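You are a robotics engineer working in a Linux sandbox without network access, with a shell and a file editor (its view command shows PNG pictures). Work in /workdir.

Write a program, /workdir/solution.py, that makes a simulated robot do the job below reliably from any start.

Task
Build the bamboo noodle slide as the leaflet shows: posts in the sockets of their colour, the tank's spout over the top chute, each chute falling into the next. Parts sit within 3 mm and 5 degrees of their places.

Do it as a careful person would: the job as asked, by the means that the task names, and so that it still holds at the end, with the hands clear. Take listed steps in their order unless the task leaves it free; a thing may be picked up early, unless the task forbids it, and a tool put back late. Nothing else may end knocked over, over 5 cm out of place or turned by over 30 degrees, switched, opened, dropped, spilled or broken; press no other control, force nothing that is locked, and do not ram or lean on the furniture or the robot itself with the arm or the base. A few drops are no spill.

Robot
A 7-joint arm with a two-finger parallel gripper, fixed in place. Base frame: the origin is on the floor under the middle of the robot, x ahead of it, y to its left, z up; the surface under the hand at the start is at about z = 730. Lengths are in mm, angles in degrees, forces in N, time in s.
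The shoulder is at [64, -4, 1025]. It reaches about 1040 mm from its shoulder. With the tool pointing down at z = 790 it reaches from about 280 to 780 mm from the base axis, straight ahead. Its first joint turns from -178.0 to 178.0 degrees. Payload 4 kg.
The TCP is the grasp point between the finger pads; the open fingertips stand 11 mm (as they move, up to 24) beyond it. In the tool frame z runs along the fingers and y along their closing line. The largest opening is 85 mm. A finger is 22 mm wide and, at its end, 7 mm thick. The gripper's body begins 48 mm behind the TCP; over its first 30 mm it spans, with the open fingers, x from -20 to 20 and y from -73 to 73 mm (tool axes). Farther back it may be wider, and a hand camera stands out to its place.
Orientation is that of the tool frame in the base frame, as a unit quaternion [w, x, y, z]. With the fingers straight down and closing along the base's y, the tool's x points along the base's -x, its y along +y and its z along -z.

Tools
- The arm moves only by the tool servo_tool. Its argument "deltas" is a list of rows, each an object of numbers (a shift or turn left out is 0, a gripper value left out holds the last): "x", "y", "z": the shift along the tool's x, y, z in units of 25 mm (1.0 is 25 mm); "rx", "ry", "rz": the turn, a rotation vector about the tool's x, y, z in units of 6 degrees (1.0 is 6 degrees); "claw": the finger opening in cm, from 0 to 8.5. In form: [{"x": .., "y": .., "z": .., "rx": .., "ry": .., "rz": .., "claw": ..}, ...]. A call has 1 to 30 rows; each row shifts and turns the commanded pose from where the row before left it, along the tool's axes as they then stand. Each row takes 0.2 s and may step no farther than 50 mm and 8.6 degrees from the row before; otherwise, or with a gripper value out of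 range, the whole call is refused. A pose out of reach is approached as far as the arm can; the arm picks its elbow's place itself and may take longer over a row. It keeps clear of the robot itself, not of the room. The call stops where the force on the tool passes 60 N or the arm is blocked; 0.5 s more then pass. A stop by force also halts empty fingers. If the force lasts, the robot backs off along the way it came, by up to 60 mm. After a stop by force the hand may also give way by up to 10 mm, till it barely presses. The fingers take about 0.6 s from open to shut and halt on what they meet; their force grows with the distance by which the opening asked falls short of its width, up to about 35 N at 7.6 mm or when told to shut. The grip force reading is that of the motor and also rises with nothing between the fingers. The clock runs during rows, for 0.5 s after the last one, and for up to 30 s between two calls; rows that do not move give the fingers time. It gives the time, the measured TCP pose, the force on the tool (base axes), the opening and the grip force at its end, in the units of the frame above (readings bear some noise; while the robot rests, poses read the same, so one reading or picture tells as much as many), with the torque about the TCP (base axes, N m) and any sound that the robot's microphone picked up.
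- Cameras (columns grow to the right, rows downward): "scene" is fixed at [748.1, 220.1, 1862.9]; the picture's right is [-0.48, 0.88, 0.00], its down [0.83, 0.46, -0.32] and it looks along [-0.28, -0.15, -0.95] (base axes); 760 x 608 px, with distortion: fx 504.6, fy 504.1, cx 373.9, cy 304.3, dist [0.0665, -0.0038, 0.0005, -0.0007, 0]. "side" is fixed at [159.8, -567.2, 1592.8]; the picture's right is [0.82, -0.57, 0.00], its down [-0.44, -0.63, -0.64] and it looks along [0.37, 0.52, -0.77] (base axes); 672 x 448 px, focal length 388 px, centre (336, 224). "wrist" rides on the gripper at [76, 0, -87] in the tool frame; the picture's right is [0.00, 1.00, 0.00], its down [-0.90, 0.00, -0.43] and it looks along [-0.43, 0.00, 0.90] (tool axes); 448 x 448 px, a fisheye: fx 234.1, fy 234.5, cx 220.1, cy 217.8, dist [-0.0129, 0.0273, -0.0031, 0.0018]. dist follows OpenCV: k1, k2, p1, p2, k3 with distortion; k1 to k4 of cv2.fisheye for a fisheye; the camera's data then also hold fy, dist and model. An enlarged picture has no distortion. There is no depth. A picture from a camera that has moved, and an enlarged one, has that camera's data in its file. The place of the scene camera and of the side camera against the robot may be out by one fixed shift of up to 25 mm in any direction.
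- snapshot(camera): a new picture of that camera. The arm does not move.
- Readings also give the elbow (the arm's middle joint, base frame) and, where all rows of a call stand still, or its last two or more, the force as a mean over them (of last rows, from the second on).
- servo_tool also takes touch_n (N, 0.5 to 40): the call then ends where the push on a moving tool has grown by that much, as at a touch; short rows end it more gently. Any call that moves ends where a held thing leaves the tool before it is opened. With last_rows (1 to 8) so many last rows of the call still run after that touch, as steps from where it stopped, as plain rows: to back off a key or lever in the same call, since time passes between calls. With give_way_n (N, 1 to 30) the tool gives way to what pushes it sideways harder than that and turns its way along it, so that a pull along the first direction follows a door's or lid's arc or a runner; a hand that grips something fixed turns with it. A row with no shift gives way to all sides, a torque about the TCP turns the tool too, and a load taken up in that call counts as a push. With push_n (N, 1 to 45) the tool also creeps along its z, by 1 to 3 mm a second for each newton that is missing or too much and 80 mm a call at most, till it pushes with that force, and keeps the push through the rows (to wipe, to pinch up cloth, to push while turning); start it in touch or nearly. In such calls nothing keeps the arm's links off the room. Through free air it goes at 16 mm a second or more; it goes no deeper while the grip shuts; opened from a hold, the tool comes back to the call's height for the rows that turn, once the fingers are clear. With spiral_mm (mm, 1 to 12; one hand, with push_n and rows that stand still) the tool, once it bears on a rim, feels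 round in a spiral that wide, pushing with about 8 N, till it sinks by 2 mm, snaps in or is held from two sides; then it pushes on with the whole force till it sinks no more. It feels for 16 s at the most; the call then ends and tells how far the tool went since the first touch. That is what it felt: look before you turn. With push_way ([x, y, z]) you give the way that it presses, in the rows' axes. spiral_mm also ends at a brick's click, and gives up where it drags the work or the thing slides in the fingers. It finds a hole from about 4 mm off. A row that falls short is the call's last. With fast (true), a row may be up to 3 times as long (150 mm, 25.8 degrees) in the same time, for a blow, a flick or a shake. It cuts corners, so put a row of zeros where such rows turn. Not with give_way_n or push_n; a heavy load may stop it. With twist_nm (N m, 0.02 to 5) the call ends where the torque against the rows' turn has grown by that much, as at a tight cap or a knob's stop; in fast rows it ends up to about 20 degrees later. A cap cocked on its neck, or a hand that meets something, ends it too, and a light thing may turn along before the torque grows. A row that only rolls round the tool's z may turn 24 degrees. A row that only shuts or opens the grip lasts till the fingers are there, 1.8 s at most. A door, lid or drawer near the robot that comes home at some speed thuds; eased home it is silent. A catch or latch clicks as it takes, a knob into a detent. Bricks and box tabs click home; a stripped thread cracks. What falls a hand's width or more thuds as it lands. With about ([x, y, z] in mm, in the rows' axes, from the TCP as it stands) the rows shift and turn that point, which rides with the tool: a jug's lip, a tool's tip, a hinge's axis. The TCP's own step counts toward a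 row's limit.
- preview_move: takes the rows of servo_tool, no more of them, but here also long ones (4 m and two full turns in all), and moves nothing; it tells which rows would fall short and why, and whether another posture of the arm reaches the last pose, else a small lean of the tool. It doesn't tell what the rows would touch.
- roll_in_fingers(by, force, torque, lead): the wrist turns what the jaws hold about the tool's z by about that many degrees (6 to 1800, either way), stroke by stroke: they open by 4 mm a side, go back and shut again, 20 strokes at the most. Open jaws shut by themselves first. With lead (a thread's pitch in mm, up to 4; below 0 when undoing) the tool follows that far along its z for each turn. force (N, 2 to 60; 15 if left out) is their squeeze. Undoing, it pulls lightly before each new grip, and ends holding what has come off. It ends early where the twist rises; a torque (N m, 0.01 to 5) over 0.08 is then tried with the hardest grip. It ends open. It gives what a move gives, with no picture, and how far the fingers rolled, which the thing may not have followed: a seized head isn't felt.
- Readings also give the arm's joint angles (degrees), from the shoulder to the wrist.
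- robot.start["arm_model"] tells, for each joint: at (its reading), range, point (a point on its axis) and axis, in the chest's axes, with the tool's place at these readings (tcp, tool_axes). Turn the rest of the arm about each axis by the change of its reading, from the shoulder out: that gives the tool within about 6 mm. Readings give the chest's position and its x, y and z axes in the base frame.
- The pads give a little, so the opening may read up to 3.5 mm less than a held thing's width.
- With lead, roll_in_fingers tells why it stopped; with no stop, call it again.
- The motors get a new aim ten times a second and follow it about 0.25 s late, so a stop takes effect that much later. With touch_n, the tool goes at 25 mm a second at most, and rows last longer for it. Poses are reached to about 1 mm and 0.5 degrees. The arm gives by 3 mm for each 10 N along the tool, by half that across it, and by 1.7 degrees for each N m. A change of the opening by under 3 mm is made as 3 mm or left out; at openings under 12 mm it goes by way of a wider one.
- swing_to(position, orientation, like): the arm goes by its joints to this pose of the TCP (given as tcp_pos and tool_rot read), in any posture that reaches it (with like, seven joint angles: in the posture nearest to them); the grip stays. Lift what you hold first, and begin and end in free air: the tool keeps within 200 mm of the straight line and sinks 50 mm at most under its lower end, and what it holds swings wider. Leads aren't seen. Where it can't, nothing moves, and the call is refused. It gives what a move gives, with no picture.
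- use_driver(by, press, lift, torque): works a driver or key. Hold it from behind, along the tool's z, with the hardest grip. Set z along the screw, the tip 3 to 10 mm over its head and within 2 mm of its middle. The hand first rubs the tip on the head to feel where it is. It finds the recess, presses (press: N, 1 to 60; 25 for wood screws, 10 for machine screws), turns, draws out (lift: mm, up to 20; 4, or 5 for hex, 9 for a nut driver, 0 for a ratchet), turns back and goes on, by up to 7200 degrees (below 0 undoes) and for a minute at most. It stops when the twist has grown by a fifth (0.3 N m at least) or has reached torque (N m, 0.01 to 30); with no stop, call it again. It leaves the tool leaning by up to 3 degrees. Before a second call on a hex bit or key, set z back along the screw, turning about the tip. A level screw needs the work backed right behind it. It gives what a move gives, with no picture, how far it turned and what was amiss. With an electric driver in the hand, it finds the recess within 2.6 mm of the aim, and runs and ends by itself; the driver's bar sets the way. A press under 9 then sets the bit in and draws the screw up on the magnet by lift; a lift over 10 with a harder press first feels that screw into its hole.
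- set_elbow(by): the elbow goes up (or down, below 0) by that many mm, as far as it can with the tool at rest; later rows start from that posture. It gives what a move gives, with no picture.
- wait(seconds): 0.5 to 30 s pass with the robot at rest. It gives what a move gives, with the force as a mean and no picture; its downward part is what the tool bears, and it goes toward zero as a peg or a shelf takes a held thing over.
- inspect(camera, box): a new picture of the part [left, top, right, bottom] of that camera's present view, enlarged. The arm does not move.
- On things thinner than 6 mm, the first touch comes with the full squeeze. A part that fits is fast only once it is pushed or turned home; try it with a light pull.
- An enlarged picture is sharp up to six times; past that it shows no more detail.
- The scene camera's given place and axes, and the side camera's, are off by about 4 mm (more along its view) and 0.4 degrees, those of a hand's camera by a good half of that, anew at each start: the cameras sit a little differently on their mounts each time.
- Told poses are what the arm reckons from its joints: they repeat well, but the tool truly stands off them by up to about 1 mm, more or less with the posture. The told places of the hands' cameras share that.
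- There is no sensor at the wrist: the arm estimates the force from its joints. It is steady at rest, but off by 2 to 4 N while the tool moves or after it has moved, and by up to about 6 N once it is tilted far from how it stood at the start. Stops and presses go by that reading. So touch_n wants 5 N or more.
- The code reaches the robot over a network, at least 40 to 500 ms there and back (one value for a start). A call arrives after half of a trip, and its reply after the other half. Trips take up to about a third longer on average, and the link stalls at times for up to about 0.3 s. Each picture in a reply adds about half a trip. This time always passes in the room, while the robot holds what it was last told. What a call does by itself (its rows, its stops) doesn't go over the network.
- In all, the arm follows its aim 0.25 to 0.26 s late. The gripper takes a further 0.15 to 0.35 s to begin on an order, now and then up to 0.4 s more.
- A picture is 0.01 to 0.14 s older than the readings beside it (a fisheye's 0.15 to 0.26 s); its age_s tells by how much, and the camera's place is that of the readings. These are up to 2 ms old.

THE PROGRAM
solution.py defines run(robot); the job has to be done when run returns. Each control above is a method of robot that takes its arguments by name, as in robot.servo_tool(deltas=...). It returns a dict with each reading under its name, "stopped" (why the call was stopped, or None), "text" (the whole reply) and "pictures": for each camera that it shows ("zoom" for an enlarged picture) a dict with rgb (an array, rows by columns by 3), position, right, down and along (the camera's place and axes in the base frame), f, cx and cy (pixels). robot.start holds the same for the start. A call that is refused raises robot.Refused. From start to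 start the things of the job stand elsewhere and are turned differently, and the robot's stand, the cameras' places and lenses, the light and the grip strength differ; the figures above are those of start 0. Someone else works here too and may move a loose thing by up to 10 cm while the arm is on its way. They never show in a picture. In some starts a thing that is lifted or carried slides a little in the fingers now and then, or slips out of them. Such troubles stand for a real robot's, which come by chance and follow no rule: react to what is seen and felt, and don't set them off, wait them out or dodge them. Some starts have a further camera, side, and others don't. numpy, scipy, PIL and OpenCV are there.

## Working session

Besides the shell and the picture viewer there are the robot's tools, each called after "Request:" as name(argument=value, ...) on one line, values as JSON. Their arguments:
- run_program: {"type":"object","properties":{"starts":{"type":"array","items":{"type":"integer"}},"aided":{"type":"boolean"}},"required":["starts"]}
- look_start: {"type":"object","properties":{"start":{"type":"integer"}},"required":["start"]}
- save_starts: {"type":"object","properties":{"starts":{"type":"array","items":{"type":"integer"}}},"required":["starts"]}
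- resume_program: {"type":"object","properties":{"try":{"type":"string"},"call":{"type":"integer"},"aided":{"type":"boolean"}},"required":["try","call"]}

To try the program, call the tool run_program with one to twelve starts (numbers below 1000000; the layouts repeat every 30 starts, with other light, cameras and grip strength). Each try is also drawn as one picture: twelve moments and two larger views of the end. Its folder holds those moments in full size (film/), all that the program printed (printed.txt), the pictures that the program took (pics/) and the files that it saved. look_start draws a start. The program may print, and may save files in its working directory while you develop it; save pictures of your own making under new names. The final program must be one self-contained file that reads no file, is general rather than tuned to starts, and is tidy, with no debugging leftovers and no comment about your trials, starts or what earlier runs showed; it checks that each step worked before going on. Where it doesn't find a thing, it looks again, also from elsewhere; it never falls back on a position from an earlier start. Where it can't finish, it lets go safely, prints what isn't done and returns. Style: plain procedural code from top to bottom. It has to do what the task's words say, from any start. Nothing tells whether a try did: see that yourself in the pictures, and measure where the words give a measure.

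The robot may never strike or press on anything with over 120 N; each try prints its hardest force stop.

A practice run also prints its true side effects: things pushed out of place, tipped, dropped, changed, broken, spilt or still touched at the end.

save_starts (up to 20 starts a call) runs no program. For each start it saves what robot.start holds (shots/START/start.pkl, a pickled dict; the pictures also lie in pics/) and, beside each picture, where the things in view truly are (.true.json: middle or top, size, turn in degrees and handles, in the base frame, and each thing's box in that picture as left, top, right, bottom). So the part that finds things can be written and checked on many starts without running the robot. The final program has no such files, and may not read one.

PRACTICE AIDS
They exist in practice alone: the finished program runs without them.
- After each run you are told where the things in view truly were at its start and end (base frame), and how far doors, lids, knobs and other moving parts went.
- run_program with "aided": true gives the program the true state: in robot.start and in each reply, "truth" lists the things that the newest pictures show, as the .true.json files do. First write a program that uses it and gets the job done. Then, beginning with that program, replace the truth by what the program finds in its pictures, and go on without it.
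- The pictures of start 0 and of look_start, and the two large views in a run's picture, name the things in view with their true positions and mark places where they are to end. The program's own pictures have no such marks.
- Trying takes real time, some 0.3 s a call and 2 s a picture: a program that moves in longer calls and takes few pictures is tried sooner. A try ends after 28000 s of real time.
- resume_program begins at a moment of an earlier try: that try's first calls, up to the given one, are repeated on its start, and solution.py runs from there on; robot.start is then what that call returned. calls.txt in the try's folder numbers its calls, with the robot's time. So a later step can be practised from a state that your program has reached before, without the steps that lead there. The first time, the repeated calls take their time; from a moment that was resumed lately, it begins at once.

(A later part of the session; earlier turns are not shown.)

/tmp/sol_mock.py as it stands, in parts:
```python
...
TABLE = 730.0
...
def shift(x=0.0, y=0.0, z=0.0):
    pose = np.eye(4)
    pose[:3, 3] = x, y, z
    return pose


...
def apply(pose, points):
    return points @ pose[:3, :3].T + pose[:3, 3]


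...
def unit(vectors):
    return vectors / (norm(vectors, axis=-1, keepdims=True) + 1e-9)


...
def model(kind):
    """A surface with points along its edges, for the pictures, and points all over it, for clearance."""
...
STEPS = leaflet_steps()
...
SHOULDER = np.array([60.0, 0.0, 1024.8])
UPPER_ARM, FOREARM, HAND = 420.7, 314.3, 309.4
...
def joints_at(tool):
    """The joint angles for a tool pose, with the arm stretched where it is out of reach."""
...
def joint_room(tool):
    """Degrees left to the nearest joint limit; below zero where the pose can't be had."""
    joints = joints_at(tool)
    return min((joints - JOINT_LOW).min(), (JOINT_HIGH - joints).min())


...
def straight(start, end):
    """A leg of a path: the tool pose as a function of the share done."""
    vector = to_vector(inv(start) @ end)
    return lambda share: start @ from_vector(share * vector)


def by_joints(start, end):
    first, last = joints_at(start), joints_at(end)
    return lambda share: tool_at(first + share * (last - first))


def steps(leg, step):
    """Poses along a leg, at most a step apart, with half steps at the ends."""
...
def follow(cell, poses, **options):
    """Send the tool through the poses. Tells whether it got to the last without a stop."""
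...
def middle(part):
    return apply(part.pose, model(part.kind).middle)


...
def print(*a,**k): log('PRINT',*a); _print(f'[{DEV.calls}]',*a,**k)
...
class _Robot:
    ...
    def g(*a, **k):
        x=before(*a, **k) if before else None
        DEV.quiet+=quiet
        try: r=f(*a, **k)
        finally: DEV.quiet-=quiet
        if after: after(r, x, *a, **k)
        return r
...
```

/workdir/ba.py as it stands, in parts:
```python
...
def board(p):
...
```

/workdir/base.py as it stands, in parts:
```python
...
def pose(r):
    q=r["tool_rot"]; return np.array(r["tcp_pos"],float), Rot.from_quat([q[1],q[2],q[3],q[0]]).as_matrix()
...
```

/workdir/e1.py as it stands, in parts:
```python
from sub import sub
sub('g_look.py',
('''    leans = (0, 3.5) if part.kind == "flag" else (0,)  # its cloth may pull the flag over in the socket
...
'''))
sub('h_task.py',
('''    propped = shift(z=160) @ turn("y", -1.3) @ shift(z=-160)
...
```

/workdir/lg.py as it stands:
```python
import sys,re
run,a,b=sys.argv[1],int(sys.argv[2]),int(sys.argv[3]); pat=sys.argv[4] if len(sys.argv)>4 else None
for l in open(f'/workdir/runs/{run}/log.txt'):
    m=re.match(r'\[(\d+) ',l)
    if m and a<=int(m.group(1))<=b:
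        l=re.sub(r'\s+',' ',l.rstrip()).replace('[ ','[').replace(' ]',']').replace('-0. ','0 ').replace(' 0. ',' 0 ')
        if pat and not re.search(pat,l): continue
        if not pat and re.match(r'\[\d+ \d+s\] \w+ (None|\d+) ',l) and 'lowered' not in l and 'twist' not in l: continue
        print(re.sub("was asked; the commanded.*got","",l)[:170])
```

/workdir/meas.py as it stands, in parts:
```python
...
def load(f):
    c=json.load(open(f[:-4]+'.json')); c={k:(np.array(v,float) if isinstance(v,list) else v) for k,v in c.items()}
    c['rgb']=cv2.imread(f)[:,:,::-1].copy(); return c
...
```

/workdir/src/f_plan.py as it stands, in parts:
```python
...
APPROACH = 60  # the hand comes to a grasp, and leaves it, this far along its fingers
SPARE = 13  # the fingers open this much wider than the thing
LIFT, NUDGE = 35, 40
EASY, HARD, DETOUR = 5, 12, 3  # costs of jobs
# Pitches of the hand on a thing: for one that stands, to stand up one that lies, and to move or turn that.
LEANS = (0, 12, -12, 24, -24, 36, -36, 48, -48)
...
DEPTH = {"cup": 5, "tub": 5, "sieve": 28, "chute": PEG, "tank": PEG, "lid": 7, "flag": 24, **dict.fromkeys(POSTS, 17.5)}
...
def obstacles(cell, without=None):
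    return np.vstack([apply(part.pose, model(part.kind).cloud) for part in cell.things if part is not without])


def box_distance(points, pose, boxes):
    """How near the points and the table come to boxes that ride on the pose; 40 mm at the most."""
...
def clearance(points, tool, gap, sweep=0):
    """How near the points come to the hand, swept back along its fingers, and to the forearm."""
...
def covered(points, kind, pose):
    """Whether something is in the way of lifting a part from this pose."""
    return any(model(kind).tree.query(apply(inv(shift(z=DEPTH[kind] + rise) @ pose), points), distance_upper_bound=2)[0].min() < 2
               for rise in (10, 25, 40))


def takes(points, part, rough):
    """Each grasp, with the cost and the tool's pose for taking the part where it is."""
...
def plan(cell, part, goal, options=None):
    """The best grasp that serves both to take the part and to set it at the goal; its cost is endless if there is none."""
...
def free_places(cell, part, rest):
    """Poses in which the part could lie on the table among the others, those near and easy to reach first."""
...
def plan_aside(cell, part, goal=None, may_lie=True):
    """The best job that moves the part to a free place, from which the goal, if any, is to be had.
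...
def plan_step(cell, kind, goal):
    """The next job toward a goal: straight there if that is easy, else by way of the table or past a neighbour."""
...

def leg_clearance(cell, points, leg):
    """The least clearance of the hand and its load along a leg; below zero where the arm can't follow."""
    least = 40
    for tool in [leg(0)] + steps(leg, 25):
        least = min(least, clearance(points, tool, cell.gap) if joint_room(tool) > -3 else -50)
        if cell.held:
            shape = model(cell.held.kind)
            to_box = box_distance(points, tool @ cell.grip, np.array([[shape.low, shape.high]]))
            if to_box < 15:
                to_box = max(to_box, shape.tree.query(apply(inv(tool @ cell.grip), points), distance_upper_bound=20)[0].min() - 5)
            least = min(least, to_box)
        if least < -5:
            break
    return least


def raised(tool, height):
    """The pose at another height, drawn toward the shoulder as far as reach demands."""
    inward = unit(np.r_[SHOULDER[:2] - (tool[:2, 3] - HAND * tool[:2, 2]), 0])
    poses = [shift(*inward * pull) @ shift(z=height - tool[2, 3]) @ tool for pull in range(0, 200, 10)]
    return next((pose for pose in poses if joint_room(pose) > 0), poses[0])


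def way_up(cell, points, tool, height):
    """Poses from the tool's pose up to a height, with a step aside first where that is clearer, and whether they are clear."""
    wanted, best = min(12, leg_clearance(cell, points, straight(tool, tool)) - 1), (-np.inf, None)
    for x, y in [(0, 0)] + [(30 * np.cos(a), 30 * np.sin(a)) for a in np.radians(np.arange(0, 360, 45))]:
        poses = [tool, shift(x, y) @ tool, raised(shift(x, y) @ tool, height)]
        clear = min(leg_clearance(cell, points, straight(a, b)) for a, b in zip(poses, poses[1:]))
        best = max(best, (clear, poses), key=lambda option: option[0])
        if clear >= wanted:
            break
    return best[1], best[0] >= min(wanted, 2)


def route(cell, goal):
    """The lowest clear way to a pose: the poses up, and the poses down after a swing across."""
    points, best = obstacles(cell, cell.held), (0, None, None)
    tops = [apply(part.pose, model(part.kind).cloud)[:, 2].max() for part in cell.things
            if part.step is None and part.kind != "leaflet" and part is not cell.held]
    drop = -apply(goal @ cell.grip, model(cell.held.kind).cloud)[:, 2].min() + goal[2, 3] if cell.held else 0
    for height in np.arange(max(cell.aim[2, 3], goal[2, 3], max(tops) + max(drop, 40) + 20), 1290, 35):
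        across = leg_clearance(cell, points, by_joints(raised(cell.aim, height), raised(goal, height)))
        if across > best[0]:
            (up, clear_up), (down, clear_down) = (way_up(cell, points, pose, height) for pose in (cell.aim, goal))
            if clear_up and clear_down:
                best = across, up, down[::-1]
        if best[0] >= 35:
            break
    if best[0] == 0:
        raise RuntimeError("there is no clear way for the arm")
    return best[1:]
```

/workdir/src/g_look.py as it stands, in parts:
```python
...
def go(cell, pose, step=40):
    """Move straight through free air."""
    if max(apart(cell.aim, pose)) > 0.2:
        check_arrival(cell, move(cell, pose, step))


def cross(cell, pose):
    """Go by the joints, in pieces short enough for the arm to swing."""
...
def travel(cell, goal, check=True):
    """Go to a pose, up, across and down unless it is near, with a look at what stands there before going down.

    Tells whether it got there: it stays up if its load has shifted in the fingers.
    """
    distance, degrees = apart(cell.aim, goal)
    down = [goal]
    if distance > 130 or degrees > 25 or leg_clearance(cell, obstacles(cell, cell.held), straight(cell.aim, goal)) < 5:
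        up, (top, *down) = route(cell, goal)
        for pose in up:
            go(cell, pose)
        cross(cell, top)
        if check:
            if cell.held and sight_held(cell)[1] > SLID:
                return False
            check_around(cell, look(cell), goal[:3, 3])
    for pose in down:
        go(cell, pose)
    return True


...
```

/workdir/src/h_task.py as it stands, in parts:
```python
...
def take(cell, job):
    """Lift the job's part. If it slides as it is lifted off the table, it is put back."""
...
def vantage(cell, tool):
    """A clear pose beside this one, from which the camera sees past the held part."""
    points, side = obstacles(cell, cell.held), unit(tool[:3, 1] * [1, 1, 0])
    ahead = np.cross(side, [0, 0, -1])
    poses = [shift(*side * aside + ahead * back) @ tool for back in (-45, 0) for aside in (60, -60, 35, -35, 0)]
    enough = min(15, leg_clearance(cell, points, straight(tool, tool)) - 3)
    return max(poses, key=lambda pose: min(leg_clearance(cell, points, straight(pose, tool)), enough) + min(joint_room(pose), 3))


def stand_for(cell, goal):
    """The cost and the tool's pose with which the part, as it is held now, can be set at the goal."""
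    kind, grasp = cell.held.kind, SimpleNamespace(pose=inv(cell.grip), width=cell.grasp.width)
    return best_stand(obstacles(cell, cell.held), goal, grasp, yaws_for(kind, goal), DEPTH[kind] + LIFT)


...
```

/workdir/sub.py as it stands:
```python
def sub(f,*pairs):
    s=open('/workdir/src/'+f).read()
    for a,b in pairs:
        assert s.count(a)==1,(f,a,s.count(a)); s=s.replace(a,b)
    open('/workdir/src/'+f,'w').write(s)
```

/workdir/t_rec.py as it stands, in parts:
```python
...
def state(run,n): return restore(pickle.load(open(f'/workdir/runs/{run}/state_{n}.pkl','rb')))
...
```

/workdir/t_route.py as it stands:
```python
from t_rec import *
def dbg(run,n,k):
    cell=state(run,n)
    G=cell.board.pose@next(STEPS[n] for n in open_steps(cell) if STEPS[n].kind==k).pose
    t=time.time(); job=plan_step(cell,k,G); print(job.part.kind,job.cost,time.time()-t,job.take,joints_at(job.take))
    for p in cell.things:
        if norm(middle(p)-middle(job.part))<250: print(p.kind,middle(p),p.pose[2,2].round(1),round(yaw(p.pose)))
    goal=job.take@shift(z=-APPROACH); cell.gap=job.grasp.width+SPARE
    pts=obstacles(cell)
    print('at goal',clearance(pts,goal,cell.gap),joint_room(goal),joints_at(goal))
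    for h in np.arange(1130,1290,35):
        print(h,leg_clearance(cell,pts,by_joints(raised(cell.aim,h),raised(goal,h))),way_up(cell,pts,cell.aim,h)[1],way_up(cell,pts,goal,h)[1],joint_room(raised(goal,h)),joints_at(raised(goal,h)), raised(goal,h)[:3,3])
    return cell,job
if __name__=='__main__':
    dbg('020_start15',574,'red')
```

```bash
cd /workdir; python - <<'E'
from t_route import *
dbg('020_start16',981,'chute')
cell=state('020_start5',931)
for p in cell.things:
    if p.step is None: print(p.kind,middle(p),p.pose[2,2].round(1),round(yaw(p.pose)))
for p in cell.things:
    if p.kind=='chute' and p.step is None:
        print(p.pose, [ (round(g.cost,1),round(c,1),round(g.width)) for g,c,t in takes(obstacles(cell,p),p,True) if c<np.inf])
E
```

```text
chute 21.46766718972276 7.354611158370972 [[ -0.04  -0.82   0.58 470.96]
 [ -0.99   0.09   0.06 368.5 ]
 [ -0.1   -0.57  -0.81 775.26]
 [  0.     0.     0.     1.  ]] [ 56.32  45.72 112.19  94.92  26.52 119.88]
sieve [444.34 169.44 780.02] 1.0 -88
tub [444.34 169.44 770.77] 1.0 -88
white [347.22 236.17 836.  ] 1.0 2
cup [545.48 138.99 774.02] 1.0 -88
chute [494.66 368.74 758.03] 1.0 -92
chute [542.98 407.14 751.  ] 0.1 -92
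blue [436.52 453.53 808.5 ] 1.0 6
at goal 5.843284946716685 16.189364540845748 [ 60.17  37.76 115.71  82.9   28.19 129.46]
1130 40 True False 4.700912107028643 [  60.17   12.13   87.78   32.22   61.55 -165.3 ] [ 436.37  364.72 1130.  ]
1165 40 True False 8.331858408485147 [  60.17   11.56   82.07   30.64   66.9  -161.67] [ 436.37  364.72 1165.  ]
1200 40 True False 11.734280547360953 [  60.17   11.52   75.73   29.45   72.42 -158.27] [ 436.37  364.72 1200.  ]
1235 40 True False 15.026765963822498 [  60.17   12.05   68.64   28.62   78.16 -154.97] [ 436.37  364.72 1235.  ]
1270 40 True False 18.340108979856183 [  60.17   13.21   60.58   28.11   84.23 -151.66] [ 436.37  364.72 1270.  ]
board [557.64 107.53 751.76] 1.0 -89
lid [ 498.82 -435.76  744.  ] 1.0 0
chute [902.36 289.03 758.03] 1.0 -2
tank [ 409.01 -339.65  760.  ] 1.0 79
leaflet [ 914.06 -167.36  866.86] 1.0 12
flag [ 718.01 -161.55  734.21] -0.0 -166
sieve [ 561.4  -296.85  718.09] 1.0 -76
blue [ 540.13 -179.82  808.5 ] 1.0 165
white [509.57 330.69 836.  ] 1.0 -2
blue [497.4  416.74 808.5 ] 1.0 -20
chute [684.02 402.55 751.  ] 0.1 -47
[[  1.     0.04  -0.   903.57]
 [ -0.04   1.     0.   288.99]
 [  0.    -0.     1.   730.  ]
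 [  0.     0.     0.     1.  ]] [(6.4, np.float64(0.3), 46), (7.7, np.float64(1.2), 46), (8.5, np.float64(0.4), 46), (8.5, np.float64(3.2), 46), (9.5, np.float64(1.0), 46), (9.7, np.float64(1.6), 46), (9.7, np.float64(1.6), 46), (10.3, np.float64(0.2), 46), (11.0, np.float64(3.8), 46), (11.0, np.float64(0.9), 46), (11.8, np.float64(0.3), 46), (11.8, np.float64(2.6), 46), (11.8, np.float64(0.4), 46), (13.0, np.float64(5.1), 6), (13.8, np.float64(2.5), 6), (17.1, np.float64(0.0), 7), (18.4, np.float64(3.5), 9), (20.5, np.float64(0.1), 9)]
[[  0.69   0.1    0.72 664.68]
 [ -0.73   0.08   0.68 382.53]
 [  0.01  -0.99   0.12 747.52]
 [  0.     0.     0.     1.  ]] []
```

```bash
cd /workdir; cat sub.py; python - <<'E'
from t_route import *
cell=state('020_start5',931)
G=cell.board.pose@STEPS[9].pose
p=[p for p in cell.things if p.kind=='chute' and p.step is None][0]
print(len(free_places(cell,p,np.eye(4))), [ (q[:2,3].round(),round(yaw(q))) for q in free_places(cell,p,np.eye(4))[:10]])
print(plan(cell,p,G).cost, covered(obstacles(cell,p),'chute',G))
print(plan_aside(cell,p).cost)
for q in cell.things: print(q.kind,q.step,q.pose[:3,3])
E
```

```text
def sub(f,*pairs):
    s=open('/workdir/src/'+f).read()
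    for a,b in pairs:
        assert s.count(a)==1,(f,a,s.count(a)); s=s.replace(a,b)
    open('/workdir/src/'+f,'w').write(s)
0 []
inf False
inf
board None [557.64 107.53 730.01]
lid None [ 498.82 -435.76  730.  ]
chute 6 [478.86  53.71 795.01]
chute None [903.57 288.99 730.  ]
yellow 8 [535.52 -18.01 750.01]
tank None [ 405.83 -356.1   730.  ]
cup 0 [581.6  153.09 750.01]
red 4 [480.01   3.72 750.01]
leaflet None [ 823.5  -186.17  730.  ]
flag None [ 754.2  -234.88  736.6 ]
cup 1 [570.56  67.81 750.01]
tub 2 [480.85 184.79 750.01]
sieve None [ 561.61 -296.84  702.09]
red 5 [477.71 103.69 750.01]
blue None [ 540.13 -179.82  730.  ]
yellow 7 [635.49 -15.72 750.01]
white None [509.57 330.69 730.  ]
blue None [497.4  416.74 730.  ]
chute None [664.68 382.53 747.52]
```

```bash
cd /workdir; for r in runs/01[4-8]_start* runs/020_start*; do grep -H "isn't where it was\." $r/log.txt | cut -c6-140 ; done | head -40; ls runs/018_start0; cat runs/018_start0/printed.txt
```

```text
014_start2/log.txt:[94 184s] PRINT Step 2: the cup isn't where it was.
016_start0/log.txt:[60 139s] PRINT Looking again, since the cup isn't where it was.
016_start0/log.txt:[618 999s] PRINT Looking again, since the chute isn't where it was.
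017_start1/log.txt:[94 200s] PRINT Looking again, since the cup isn't where it was.
017_start1/log.txt:[929 1582s] PRINT Looking again, since the flag isn't where it was.
017_start4/log.txt:[194 363s] PRINT Looking again, since the red isn't where it was.
017_start7/log.txt:[94 195s] PRINT Looking again, since the cup isn't where it was.
017_start7/log.txt:[1114 2080s] PRINT Looking again, since the flag isn't where it was.
018_start0/log.txt:[240 394s] PRINT Looking again, since the red isn't where it was.
018_start8/log.txt:[114 247s] PRINT Looking again, since the cup isn't where it was.
020_start14/log.txt:[135 282s] PRINT Looking again, since the tub isn't where it was.
020_start18/log.txt:[602 1094s] PRINT Looking again, since the chute isn't where it was.
calls.txt
film
film.png
log.txt
looks.pkl
pics
printed.txt
solution.py
state_124.pkl
state_159.pkl
state_195.pkl
state_231.pkl
state_274.pkl
state_360.pkl
state_427.pkl
state_463.pkl
state_500.pkl
state_52.pkl
state_537.pkl
state_574.pkl
state_610.pkl
state_645.pkl
state_681.pkl
state_718.pkl
state_755.pkl
state_791.pkl
state_827.pkl
state_87.pkl
trace.txt
[240] Looking again, since the red isn't where it was.
[311] Looking again, since the red is held too awry.
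[395] Looking again, since the red doesn't sit right.
[933] The noodle slide is built.
```

```bash
cd /workdir; for r in runs/01[678]_start*; do grep -H "PRINT" $r/log.txt | grep -v "is built" | sed 's/runs.//; s/.log.txt//; s/PRINT Looking again, since//' | cut -c1-110; done; python lg.py 017_start0 630 650 | head -20
```

```text
016_start0:[60 139s]  the cup isn't where it was.
016_start0:[193 324s]  the tub doesn't sit right.
016_start0:[258 413s]  the sieve doesn't sit right.
016_start0:[562 914s]  the chute doesn't go in.
016_start0:[618 999s]  the chute isn't where it was.
016_start0:[767 1201s]  the blue doesn't go in.
016_start0:[873 1376s]  the blue doesn't go in.
016_start0:[989 1561s]  no blue is to be seen.
016_start0:[1055 1646s]  no blue is to be seen.
016_start0:[1119 1741s]  no blue is to be seen.
016_start0:[1184 1834s]  no blue is to be seen.
016_start0:[1248 1927s]  no blue is to be seen.
016_start0:[1248 1927s] PRINT Not done: blue (step 13), chute (step 14), tank (step 15), lid (step 16), flag (
016_start3:[202 454s] PRINT E the sieve has slipped out
016_start7:[133 284s] PRINT C the grip on the sieve is wrong
016_start7:[214 417s] PRINT E the grip on the sieve is wrong
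017_start0:[430 768s]  the chute doesn't go in.
017_start0:[646 1217s]  the chute has slipped out.
017_start0:[711 1327s]  no chute is to be seen.
017_start0:[743 1395s]  the chute can't be brought to its place.
017_start0:[774 1461s]  the chute can't be brought to its place.
017_start0:[805 1512s]  the chute can't be brought to its place.
017_start0:[836 1562s]  the chute can't be brought to its place.
017_start0:[867 1613s]  the chute can't be brought to its place.
017_start0:[898 1664s]  the chute can't be brought to its place.
017_start0:[930 1710s]  the chute can't be brought to its place.
017_start0:[962 1756s]  the chute can't be brought to its place.
017_start0:[993 1806s]  the chute can't be brought to its place.
017_start0:[1025 1855s]  the chute can't be brought to its place.
017_start0:[1056 1906s]  the chute can't be brought to its place.
017_start0:[1088 1955s]  the chute can't be brought to its place.
017_start0:[1120 2002s]  the chute can't be brought to its place.
017_start0:[1152 2054s]  the chute can't be brought to its place.
017_start0:[1184 2106s]  the chute can't be brought to its place.
017_start0:[1215 2157s]  the chute can't be brought to its place.
017_start0:[1247 2203s]  the chute can't be brought to its place.
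017_start0:[1247 2203s] PRINT Not done: chute (step 14), tank (step 15), lid (step 16), flag (step 17)
017_start1:[94 200s]  the cup isn't where it was.
017_start1:[180 322s]  the tub has slid in the fingers.
017_start1:[265 444s]  the grip on the sieve is wrong.
017_start1:[584 931s]  the blue has slid in the fingers.
017_start1:[669 1072s]  the blue has slipped out.
017_start1:[929 1582s]  the flag isn't where it was.
017_start2:[178 304s]  the grip on the sieve is wrong.
017_start2:[229 372s]  the grip on the sieve is wrong.
017_start2:[310 478s]  the grip on the sieve is wrong.
017_start3:[75 179s]  the cup has slid in the fingers.
017_start3:[373 730s]  the yellow has slid in the fingers.
017_start3:[424 821s]  the yellow has slipped out.
017_start3:[493 970s]  the yellow can't be brought to its place.
017_start3:[525 1028s]  the yellow can't be brought to its place.
017_start3:[556 1085s]  the yellow can't be brought to its place.
017_start3:[587 1143s]  the yellow can't be brought to its place.
017_start3:[618 1202s]  the yellow can't be brought to its place.
017_start3:[649 1262s]  the yellow can't be brought to its place.
017_start3:[681 1326s]  the yellow can't be brought to its place.
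017_start3:[712 1385s]  the yellow can't be brought to its place.
017_start3:[743 1446s]  the yellow can't be brought to its place.
017_start3:[774 1504s]  the yellow can't be brought to its place.
017_start3:[805 1563s]  the yellow can't be brought to its place.
017_start3:[836 1620s]  the yellow can't be brought to its place.
017_start3:[867 1679s]  the yellow can't be brought to its place.
017_start3:[898 1737s]  the yellow can't be brought to its place.
017_start3:[929 1795s]  the yellow can't be brought to its place.
017_start3:[960 1855s]  the yellow can't be brought to its place.
017_start3:[991 1913s]  the yellow can't be brought to its place.
017_start3:[991 1913s] PRINT Not done: yellow (step 9), chute (step 10), white (step 11), blue (step 12), blue
017_start4:[194 363s]  the red isn't where it was.
017_start4:[297 548s]  the red doesn't sit right.
017_start5:[630 1173s]  the flag isn't where it was put.
017_start5:[663 1223s]  the flag can't be brought to its place.
017_start5:[694 1294s]  the flag can't be brought to its place.
017_start5:[726 1368s]  the flag can't be brought to its place.
017_start5:[757 1441s]  the flag can't be brought to its place.
017_start5:[788 1514s]  the flag can't be brought to its place.
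017_start5:[820 1588s]  the flag can't be brought to its place.
017_start5:[851 1660s]  the flag can't be brought to its place.
017_start5:[882 1732s]  the flag can't be brought to its place.
017_start5:[913 1806s]  the flag can't be brought to its place.
017_start5:[944 1879s]  the flag can't be brought to its place.
017_start5:[975 1952s]  the flag can't be brought to its place.
017_start5:[1006 2025s]  the flag can't be brought to its place.
017_start5:[1037 2098s]  the flag can't be brought to its place.
017_start5:[1068 2171s]  the flag can't be brought to its place.
017_start5:[1099 2244s]  the flag can't be brought to its place.
017_start5:[1130 2317s]  the flag can't be brought to its place.
017_start5:[1161 2391s]  the flag can't be brought to its place.
017_start5:[1192 2463s]  the flag can't be brought to its place.
017_start5:[1224 2537s]  the flag can't be brought to its place.
017_start5:[1224 2537s] PRINT Not done: flag (step 17)
017_start7:[94 195s]  the cup isn't where it was.
017_start7:[684 1185s]  the flag has slid in the fingers.
017_start7:[738 1297s]  the flag has slid in the fingers.
017_start7:[792 1408s]  the flag has slid in the fingers.
017_start7:[846 1521s]  the flag has slid in the fingers.
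017_start7:[900 1632s]  the flag has slid in the fingers.
017_start7:[954 1741s]  the flag has slid in the fingers.
017_start7:[1008 1852s]  the flag has slid in the fingers.
017_start7:[1114 2080s]  the flag isn't where it was.
018_start0:[240 394s]  the red isn't where it was.
018_start0:[311 520s]  the red is held too awry.
018_start0:[395 667s]  the red doesn't sit right.
018_start12:[173 296s]  the grip on the sieve is wrong.
018_start13:[175 348s]  the grip on the sieve is wrong.
018_start13:[223 422s]  the sieve has slipped out.
018_start13:[670 1192s]  the tank has slipped out.
018_start13:[754 1351s]  the tank isn't where it was in the fingers.
018_start13:[865 1572s]  the tank isn't where it was put.
018_start13:[930 1693s]  no tank is to be seen.
018_start13:[995 1844s]  no tank is to be seen.
018_start13:[1059 1995s]  no tank is to be seen.
018_start13:[1124 2146s]  no tank is to be seen.
018_start13:[1124 2146s] PRINT Not done: tank (step 15), lid (step 16), flag (step 17)
018_start3:[102 237s]  the cup has slipped out.
018_start3:[104 240s]  the hand met something.
018_start8:[75 184s]  the cup has slid in the fingers.
018_start8:[114 247s]  the cup isn't where it was.
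018_start8:[355 682s]  the red doesn't sit right.
018_start9:[232 444s]  the red doesn't sit right.
[631 1153s] fits chute 0.43 n156 d [0.47 0.18 -1.57 -1.21 0.07 -0.03] at [472.39 81.59 1010.68]
[631 1153s] slip True 0.43 [2.84 0.09 4.04 0 -2.82] 44.0
[631 1153s] fit board 0.63 n435 d [-0.1 0.63 0 0 0 0.04] at [432.18 54.29 730.]
[636 1170s] fits chute 0.45 n311 d [0.11 -16.59 -2.02 -9.51 0.43 -3.23] at [471.3 61.58 940.47]
[636 1170s] slip False 0.45 [17.45 -0.13 5.57 0.02 6.09] 44.0
[641 1188s] fits chute 0.48 n300 d [0.78 1.04 -0.96 2.03 -0.17 1.41] at [471.99 84.55 940.92]
[641 1188s] slip True 0.48 [17. -0.36 6.82 0.04 3.69] 44.0
[641 1188s] fit board 0.71 n580 d [-0.35 0.02 -0.34 -0.02 -0.01 0.14] at [431.93 53.68 729.66]
[641 1188s] fit blue 0.00 n0 d [0 0 0 0 0 -0.] at [531.22 84.84 749.67]
[641 1188s] fit blue 0.70 n28 d [0.47 -0.04 0.01 0 0.01 0.] at [527.79 -15.12 749.7]
[645 1216s] stop servo_tool stopped in row 13: the held thing left the tool; [0.6, 1.6, -1.3] [527.7, 52.3, 941.1]
[646 1217s] PRINT Looking again, since the chute has slipped out.
[648 1221s] SOUND heard: thud, thud
```

```bash
cd /workdir; cat mock.py; cat t_plan.py
```

```text
"""Kinematic stand-in for the robot, with a flat-shaded renderer: for catching logic errors offline."""
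import sys, os, re, time, glob
import off
from off import np, cv2, SimpleNamespace, Rotation, shift, turn, apply, inv, norm, from_vector, to_vector, model, truth, thing, TABLE
class Refused(Exception): pass
class Mock:
    Refused=Refused
    def __init__(s, things, events=None):
        s.things=things; s.tool=shift(380,321,1019)@off.DOWN; s.gap=85; s.held=None; s.clock=0; s.n=0; s.events=events; s.rng=np.random.default_rng(0); s.minclear=99
        s.start=s.reply(); s.start['pictures']={'wrist':dict(f=234.1,cx=220.1,cy=217.8)}
    def reply(s, stopped=None):
        s.n+=1
        if s.events: stopped=s.events(s) or stopped
        x,y,z,w=Rotation.from_matrix(s.tool[:3,:3]).as_quat()
        return dict(tcp_pos=s.tool[:3,3].round(3).tolist(),tool_rot=[w,x,y,z],finger_gap=s.gap,force=[0,0,0],stopped=stopped,text='',clock=s.clock,**{'joint angles':np.insert(off.joints_at(s.tool),2,0).round(1).tolist()})
    def to(s,pose):
        s.tool=pose
        if s.held: s.held.pose=pose@s.grip
        pts=np.vstack([apply(p.pose,model(p.kind).cloud[::2]) for p in s.things if p is not s.held])
        c=off.clearance(pts,pose,s.gap)
        if c<0: print('MOCK: hand hits',round(c,1),pose[:3,3],s.n)
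        if off.joint_room(pose)<-4: print('MOCK: out of range',pose[:3,3],off.joints_at(pose))
    def servo_tool(s,deltas,touch_n=None,**k):
        assert 1<=len(deltas)<=30
        if touch_n and s.held: pass
        for r in deltas:
            v=np.array([r.get(a,0) for a in('x','y','z','rx','ry','rz')])*[25,25,25,6,6,6]
            if norm(v[:3])>50 or (norm(v[3:])>8.6 and norm(v[3:5])>1e-6): raise Refused('row too long')
            s.clock+=0.2
            if v.any(): s.to(s.tool@from_vector(v))
            if touch_n and s.held and v.any():
                p=s.held; B=next(b for b in s.things if b.kind=='board').pose; deep=TABLE-apply(p.pose,model(p.kind).cloud)[:,2].min()
                for st in off.STEPS:
                    if st.kind==p.kind and norm(((B@st.pose)-p.pose)[:2,3])<4: deep=((B@st.pose)-p.pose)[2,3]
                if deep>0: s.to(shift(z=deep)@s.tool); return s.reply('touch')
            if 'claw' in r:
                want=r['claw']*10
                if want==0:
                    best=None; tip=off.fingertip(s.gap)
                    for p in s.things:
                        q=apply(inv(s.tool)@p.pose,model(p.kind).cloud); q=q[(abs(q[:,0])<13)&(abs(q[:,1])<s.gap/2+1)&(q[:,2]<tip+(4 if p.kind=="sieve" else 1.5))&(q[:,2]>tip-38)]
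                        if len(q): best=p,np.ptp(q[:,1])
                    s.held,s.gap=best if best else (None,0)
                    if s.held: s.grip=inv(s.tool)@s.held.pose; s.gap={'tub':5,'sieve':12,'flag':12}.get(s.held.kind,s.gap)
                else:
                    if s.held:
                        p=s.held; low=apply(p.pose,model(p.kind).cloud)[:,2].min()
                        p.pose=shift(z=TABLE-low if low<TABLE+8 else 0)@p.pose
                    s.held,s.gap=None,want
        if deltas[0].keys()-{'claw'}: s.touch=bool(touch_n)
        s.clock+=0.5; return s.reply()
    def wait(s,seconds): s.clock+=seconds; return s.reply()
    def swing_to(s,position,orientation,like):
        w,x,y,z=orientation; P=shift(*position); P[:3,:3]=Rotation.from_quat([x,y,z,w]).as_matrix()
        leg=off.by_joints(s.tool,P)
        for a in (.25,.5,.75): s.to(leg(a))
        s.to(P); s.clock+=3; return s.reply()
    def inspect(s,camera,box):
        c=(np.array(box,float).reshape(2,2)-[220.1,217.8])/234.1; assert min(box)>=0 and max(box)<=448
        c=np.array([[c[0,0],c[0,1]],[c[1,0],c[1,1]],[c[0,0],c[1,1]],[c[1,0],c[0,1]]]); r=norm(c,axis=1)[:,None]; c=c/r*np.tan(r.clip(0,1.0))
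        f=448/np.ptp(c,axis=0).max(); ctr=224-f*(c.min(0)+c.max(0))/2; eye=s.tool@off.CAMERA; S=2
        depth=np.full((448*S,448*S),1e9,np.float32); im=np.zeros((448*S,448*S,3),np.float32)+off.COLOURS['table']
        for sh,P in [(model(p.kind),p.pose) for p in s.things]+[(off.surface(off.finger_faces(s.gap,s.tool)),np.eye(4))]:
            L=inv(eye)@P; Q=apply(L,sh.quads); N=sh.normals@L[:3,:3].T; o=(Q[:,0]*N).sum(1); U=(Q[...,:2]/Q[...,2:].clip(1)*f+ctr)*S-.5
            col=sh.colours*(0.7+0.3*sh.normals@P[2,:3])[:,None]
            for k in np.nonzero((o<0)&(Q[...,2].min(1)>5)&(U.max(1)>0).all(1)&(U.min(1)<448*S).all(1))[0]:
                x0,y0=np.floor(U[k].min(0)).clip(0,448*S-1).astype(int); x1,y1=np.ceil(U[k].max(0)).clip(0,448*S-1).astype(int)+1
                u,v=np.meshgrid(np.arange(x0,x1),np.arange(y0,y1)); m=np.ones(u.shape,bool)
                for a,b in zip(U[k],np.roll(U[k],-1,0)): m&=(a[0]-u)*(b[1]-v)-(a[1]-v)*(b[0]-u)<1e-6
                d=o[k]/(((u+.5)/S-ctr[0])/f*N[k,0]+((v+.5)/S-ctr[1])/f*N[k,1]+N[k,2]); m&=(d<depth[y0:y1,x0:x1])&(d>0)
                depth[y0:y1,x0:x1][m]=d[m]; im[y0:y1,x0:x1][m]=col[k]
        rgb=(cv2.GaussianBlur(cv2.resize(im.astype(np.float32),(448,448),interpolation=cv2.INTER_AREA),(0,0),.7)+s.rng.normal(0,2,(448,448,3))).clip(0,255).astype(np.uint8)
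        s.last=rgb; r=s.reply(); r['pictures']={'zoom':dict(rgb=rgb,position=eye[:3,3],right=eye[:3,0],down=eye[:3,1],along=eye[:3,2],f=f,cx=ctr[0],cy=ctr[1])}
        return r
def world(run):
    import pickle
    st=pickle.load(open(sorted(glob.glob(f'/workdir/runs/{run}/state_*.pkl'),key=lambda f:int(re.findall(r'\d+',f)[-1]))[0],'rb'))
    return [thing(k,P) for k,P,n in st['things']]
def go(m,name='mock'):
    os.makedirs(f'/tmp/{name}',exist_ok=True); os.chdir(f'/tmp/{name}'); os.system('rm -f *')
    G={}; exec(open('/tmp/sol_mock.py').read(),G); G['run'](m)
    B=next(p for p in m.things if p.kind=='board')
    print('end',m.n,round(m.clock),[(s.kind,round(float(min(off.misfit(p,B.pose@s.pose) for p in m.things if p.kind==s.kind)),1)) for s in off.STEPS])
if __name__=='__main__': go(Mock(world(sys.argv[1])),sys.argv[1])
from off import *
for s in map(int,sys.argv[1:]):
    T=truth(s); b=T[0]; assert b.kind=='board'
    ymin=apply(b.pose,model('board').cloud)[:,1].min()
    T.append(thing('flag',resting('flag',shift(680,ymin-170)@turn('z',180)@rests('flag',False)[0])))
    T.append(thing('leaflet',shift(800,ymin-50,730)))
    cell=SimpleNamespace(things=T,held=None,gap=50,aim=looking_down(0,430,520),board=b); out=[]; t=time.time()
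    cell.table=ConvexHull(obstacles(cell)[:,:2]).equations
    n=0
    while n<len(STEPS):
        k=STEPS[n].kind; G=b.pose@STEPS[n].pose
        if not any(p.kind==k and p.step is None for p in cell.things): n+=1; continue
        t1=time.time()
        q=plan_step(cell,k,G)
        if q.cost==np.inf:
            out.append(f'{k}:NONE'); p=[p for p in cell.things if p.kind==k and p.step is None][0]; p.pose=G; p.step=n; n+=1; continue
        t1=time.time()-t1
        note=''; g=q.grasp.width+SPARE
        pts=obstacles(cell,q.part)
        cell.gap=g
        try: route(cell,q.take@shift(z=-60))
        except RuntimeError: note='NOWAY1'
        cell.aim=shift(z=LIFT)@q.take; cell.held=q.part; cell.grip=inv(q.grasp.pose); cell.grasp=q.grasp; cell.gap=cell.width=q.grasp.width
        tool=stand_for(cell,q.goal)[1]
        cl=clearance(pts,q.take,g,60),clearance(pts,tool,g,60)
        try: v=vantage(cell,shift(z=DEPTH[k]+LIFT)@tool); u,d=route(cell,v); h=u[-1][2,3]
        except RuntimeError: note='NOWAY2'; h=0
        cell.held=None; cell.aim=tool@shift(z=-60)
        q.part.pose=tool@inv(q.grasp.pose)
        if q.goal is G: q.part.step=n; n+=1
        else: note+=f' ASIDE{q.goal[:2,3].round()}'
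        tilt=np.degrees(np.arccos(-tool[2,2]))
        if q.cost>5 or note or k=='flag': out.append(f'{q.part.kind}:c{q.cost:.0f},t{tilt:.0f},cl{cl[0]:.0f}/{cl[1]:.0f},h{h:.0f},{t1:.0f}s{note}')
        if len(out)>25: break
    print(s,round(time.time()-t),' | '.join(out),flush=True)
```

```bash
cd /workdir; cp -r src src_020; cat > t_carry.py <<'E'
from t_rec import *
import re
allh=[]
for run in sys.argv[1:]:
    cell=state(run,sorted(int(re.findall(r'\d+',f)[-1]) for f in glob.glob(f'runs/{run}/state_*'))[0])
    b=cell.board; out=[]; n=0; t=time.time(); tr=0
    while n<len(STEPS):
        k=STEPS[n].kind; G=b.pose@STEPS[n].pose
        q=plan_step(cell,k,G)
        if q.cost==np.inf:
            out.append(f'{k}:NONE'); p=[p for p in cell.things if p.kind==k and p.step is None][0]; p.pose=G; p.step=n; n+=1; continue
        note=''; cell.gap=q.grasp.width+SPARE
        try: route(cell,q.take@shift(z=-60))
        except RuntimeError: note='NOWAY1'
        cell.aim=shift(z=LIFT)@q.take; cell.held=q.part; cell.grip=inv(q.grasp.pose); cell.grasp=q.grasp; cell.gap=q.grasp.width
        tool=stand_for(cell,q.goal)[1]
        bot=lambda T: apply(T@cell.grip,model(q.part.kind).cloud)[:,2].min()-TABLE
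        try:
            v=vantage(cell,shift(z=DEPTH[k]+LIFT)@tool) if q.goal is G else shift(z=APPROACH)@tool
            t1=time.time(); r=route(cell,v); tr+=time.time()-t1; h=bot(r[0][-1]); h2=bot(r[-1][0]); h3=bot(v)
        except RuntimeError: note='NOWAY2'; h=h2=h3=0
        cell.held=None; cell.aim=tool@shift(z=-60)
        q.part.pose=tool@inv(q.grasp.pose)
        if q.goal is G: q.part.step=n; n+=1
        else: note+='*'
        out.append(f'{q.part.kind[:2]}{note} {h:.0f}/{h2:.0f}'); allh.append((h,h2,h3))
        if len(out)>25: break
    print(run,round(time.time()-t),round(tr),' | '.join(out),flush=True)
print(np.mean(allh,0),(np.array(allh)>130).mean(0))
E
(python t_carry.py 018_start0 018_start3 018_start8 > /tmp/a1 &  python t_carry.py 018_start13 020_start14 020_start5 > /tmp/a2; wait); cat /tmp/a1 /tmp/a2
```

```text
018_start0 24 5 cu 236/236 | cu 236/236 | tu 232/232 | si 232/232 | re 232/232 | re 232/232 | ch 232/232 | ye 232/232 | ye 232/232 | ch 232/232 | wh 212/212 | bl 282/282 | bl 220/220 | ch 212/212 | ta 267/267 | li 315/315 | fl 386/359
018_start3 58 6 cu 236/236 | cu 236/236 | tu 232/232 | si 232/232 | re 232/232 | re 232/232 | ch 232/232 | ye 232/232 | wh* 177/177 | ye 232/232 | ch 232/232 | wh 177/177 | bl 212/212 | bl 290/290 | ch 282/282 | ta 267/267 | li 315/315 | fl 386/359
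018_start8 31 6 cu 236/236 | cu 236/236 | tu 232/232 | si 232/232 | re 232/232 | re 232/232 | ch 232/232 | ye 267/267 | ye 267/267 | ch 232/232 | wh 177/177 | bl 247/247 | bl 290/290 | ch 282/282 | ta 267/267 | li 315/315 | fl 386/359
[250.37 248.79 112.59] [1.   1.   0.23]
018_start13 27 5 cu 236/236 | cu 236/236 | tu 232/232 | si 232/232 | re 232/232 | re 232/232 | ch 232/232 | ye 232/232 | ye 232/232 | ch 232/232 | wh 177/177 | bl 282/282 | bl 290/290 | ch 212/212 | ta 267/267 | li 315/315 | fl 358/324
020_start14 34 5 cu 236/236 | cu 236/236 | tu 232/232 | si 232/232 | re 232/232 | re 232/232 | ch 232/232 | ye 232/232 | ye 232/232 | ch 232/232 | wh 177/177 | bl 177/177 | bl 290/290 | ch 282/282 | ta 267/267 | li 315/315 | fl 386/359
020_start5 32 7 cu 236/236 | cu 236/236 | tu 232/232 | si 232/232 | re 232/232 | re 232/232 | ch 232/232 | ye 267/267 | ye 232/232 | ch 267/267 | wh 177/177 | bl 282/282 | bl 290/290 | ch 317/317 | ta 267/267 | li 315/315 | fl 381/359
[252.5  250.88 113.62] [1.   1.   0.24]
```

```bash
cd /workdir; python - <<'E'
from sub import sub
s=open('src/f_plan.py').read()
a=s.index('def raised('); b=s.index('def way_up('); c=s.index('def route(')
s=s[:a]+'''def raised(tool, height):
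    """The pose as near to a height as the arm can lift it, drawn toward the shoulder as far as reach demands."""
    inward = unit(np.r_[SHOULDER[:2] - (tool[:2, 3] - HAND * tool[:2, 2]), 0])
    poses = (shift(*inward * pull) @ shift(z=rise) @ tool
             for rise in np.linspace(height - tool[2, 3], 0, 8) for pull in range(0, 200, 10))
    return next((pose for pose in poses if joint_room(pose) > 0 and abs(joints_at(pose) - joints_at(tool)).max() < 180), tool)


'''+s[b:c]+'''def free_height(cell, points, tool):
    """The least height to which the tool has to rise to have room all round."""
    heights = np.arange(tool[2, 3], CEILING, 15)
    return next((height for height in heights if room_at(cell, points, raised(tool, height)) >= ROOM), tool[2, 3])


def route(cell, goal):
    """The lowest clear way to a pose: the poses up, the poses to swing through, and the poses down.

    A load is kept low, in case it slips. The empty hand goes over all loose things, in case one has been moved.
    """
    points, ends, best = obstacles(cell, cell.held), (cell.aim, goal), (0,)
    tops = [apply(part.pose, model(part.kind).cloud)[:, 2].max() for part in cell.things if part.step is None and part.kind in DEPTH]
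    floors = [max(free_height(cell, points, pose), 0 if cell.held else max(tops, default=0) + 60) for pose in ends]
    for height, outward in product(np.arange(min(floors), CEILING, 30), (0, -80, 80, -160, 160) if cell.held else (0,)):
        heights = np.maximum(floors, height)
        first, last = map(raised, ends, heights)
        halfway = by_joints(first, last)(0.5)
        across = [first] + [shift(*unit(halfway[:2, 3]) * outward) @ halfway] * bool(outward) + [last]
        clear = min(leg_clearance(cell, points, by_joints(a, b)) for a, b in zip(across, across[1:]))
        if clear > best[0]:
            (up, clear_up), (down, clear_down) = (way_up(cell, points, *end) for end in zip(ends, heights))
            if clear_up and clear_down:
                best = clear, up, across[1:], down[-2::-1]
        if best[0] >= ROOM:
            break
    if best[0] == 0:
        raise RuntimeError("there is no clear way for the arm")
    return best[1:]
'''
open('src/f_plan.py','w').write(s)
sub('f_plan.py',('''def leg_clearance(cell, points, leg):
    """The least clearance of the hand and its load along a leg; below zero where the arm can't follow."""
    least = 40
    for tool in [leg(0)] + steps(leg, 25):
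        least = min(least, clearance(points, tool, cell.gap) if joint_room(tool) > -3 else -50)
        if cell.held:
            shape = model(cell.held.kind)
            to_box = box_distance(points, tool @ cell.grip, np.array([[shape.low, shape.high]]))
            if to_box < 15:
                to_box = max(to_box, shape.tree.query(apply(inv(tool @ cell.grip), points), distance_upper_bound=20)[0].min() - 5)
            least = min(least, to_box)
        if least < -5:
''','''def room_at(cell, points, tool):
    """The clearance of the hand and its load at a pose; below zero where the arm can't get there."""
    room = clearance(points, tool, cell.gap) if joint_room(tool) > -3 else -50
    if not cell.held:
        return room
    shape = model(cell.held.kind)
    to_load = box_distance(points, tool @ cell.grip, np.array([[shape.low, shape.high]]))
    if to_load < 15:
        to_load = max(to_load, shape.tree.query(apply(inv(tool @ cell.grip), points), distance_upper_bound=20)[0].min() - 5)
    return min(room, to_load)


def leg_clearance(cell, points, leg):
    least = np.inf
    for tool in [leg(0)] + steps(leg, 25):
        least = min(least, room_at(cell, points, tool))
        if least < -5:
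'''),('leg_clearance(cell, points, straight(tool, tool)) - 1','room_at(cell, points, tool) - 1'),
('LIFT, NUDGE = 35, 40\n','LIFT, NUDGE = 35, 40\nROOM, CEILING = 30, 1290  # the clearance wanted for a swing of the arm, and the most height for it\n'))
sub('g_look.py',('''        up, (top, *down) = route(cell, goal)
        for pose in up:
            go(cell, pose)
        cross(cell, top)
''','''        up, across, down = route(cell, goal)
        for pose in up:
            go(cell, pose)
        for pose in across:
            cross(cell, pose)
'''))
sub('h_task.py',('leg_clearance(cell, points, straight(tool, tool)) - 3','room_at(cell, points, tool) - 3'))
E
sed -i 's/h2=bot(r\[-1\]\[0\])/h2=bot(r[1][-1]); note+="v"*(len(r[1])>1)/' t_carry.py
(python t_carry.py 018_start0 018_start3 018_start8 > /tmp/a1 &  python t_carry.py 018_start13 020_start14 020_start5 > /tmp/a2; wait); cat /tmp/a1 /tmp/a2
```

```text
018_start0 48 27 cu 90/90 | cuv 35/75 | tuv 65/90 | siv 80/97 | re 110/110 | re 125/125 | ch 185/112 | ye 95/95 | ye 155/155 | chv 95/162 | whv 35/103 | blv 95/95 | bl 125/208 | ch 35/212 | tav 125/267 | liv 35/315 | flv 230/319
018_start3 81 31 cu 95/95 | cu 65/75 | tuv 65/75 | si 125/125 | rev 215/215 | rev 155/155 | chv 35/112 | ye 95/95 | wh* 125/60 | ye 200/200 | ch 155/162 | wh 35/102 | blv 170/102 | blv 185/192 | ch 275/275 | ta 95/267 | li 35/315 | fl 365/338
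018_start8 58 34 cu 95/95 | cu 95/95 | tu 125/125 | siv 65/97 | rev 35/72 | rev 170/162 | ch 185/185 | yev 192/192 | yev 237/237 | chv 140/162 | wh 102/102 | blv 95/95 | bl 275/275 | chv 35/257 | tav 155/267 | liv 65/315 | fl 380/353
[127.93 166.89 112.59] [0.37 0.5  0.23]
018_start13 47 24 cu 65/75 | cu 65/75 | tu 120/120 | siv 80/97 | rev 35/73 | re 95/103 | ch 80/112 | ye 193/193 | yev 155/148 | ch 170/162 | whv 35/73 | blv 185/185 | blv 35/73 | ch 35/212 | tav 155/267 | liv 35/315 | flv 335/301
020_start14 58 29 cu 90/90 | cuv 35/75 | tuv 65/105 | si 125/125 | re 95/95 | re 110/110 | ch 110/112 | yev 80/80 | ye 65/147 | chv 140/162 | whv 155/155 | blv 50/72 | blv 185/207 | chv 185/257 | tav 65/267 | liv 35/315 | fl 365/338
020_start5 54 30 cu 95/95 | cuv 65/75 | tuv 65/90 | si 125/125 | rev 50/72 | rev 155/102 | ch 80/112 | yev 222/222 | ye 35/147 | ch 252/252 | wh 35/72 | blv 185/185 | blv 155/207 | ch 305/305 | tav 125/267 | liv 35/315 | flv 350/328
[120.82 162.14 113.62] [0.35 0.49 0.24]
```

```bash
cd /workdir; python - <<'E'
import cv2,glob,numpy as np,json
ims=[]
for s in (0,3,5,8,13,14):
    f=glob.glob(f'shots/{s}/pics/*scene.png')[0]; ims.append(cv2.resize(cv2.imread(f),(570,456)))
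cv2.imwrite('pics/m1.png',np.vstack([np.hstack(ims[:3]),np.hstack(ims[3:])]))
print(set(t['name'] for f in glob.glob('shots/*/pics/*.true.json') for t in json.load(open(f))['things']))
E
ls shots
```

```text
{'tank lid', 'bamboo chute', 'tank bamboo post', 'dipping cup', 'short bamboo post', 'bamboo water tank', 'catch tub', 'medium bamboo post', 'noodle slide board', 'bamboo sieve', 'long bamboo post'}
0
1
10
11
12
13
14
15
16
17
18
19
2
3
4
5
6
7
8
9
```

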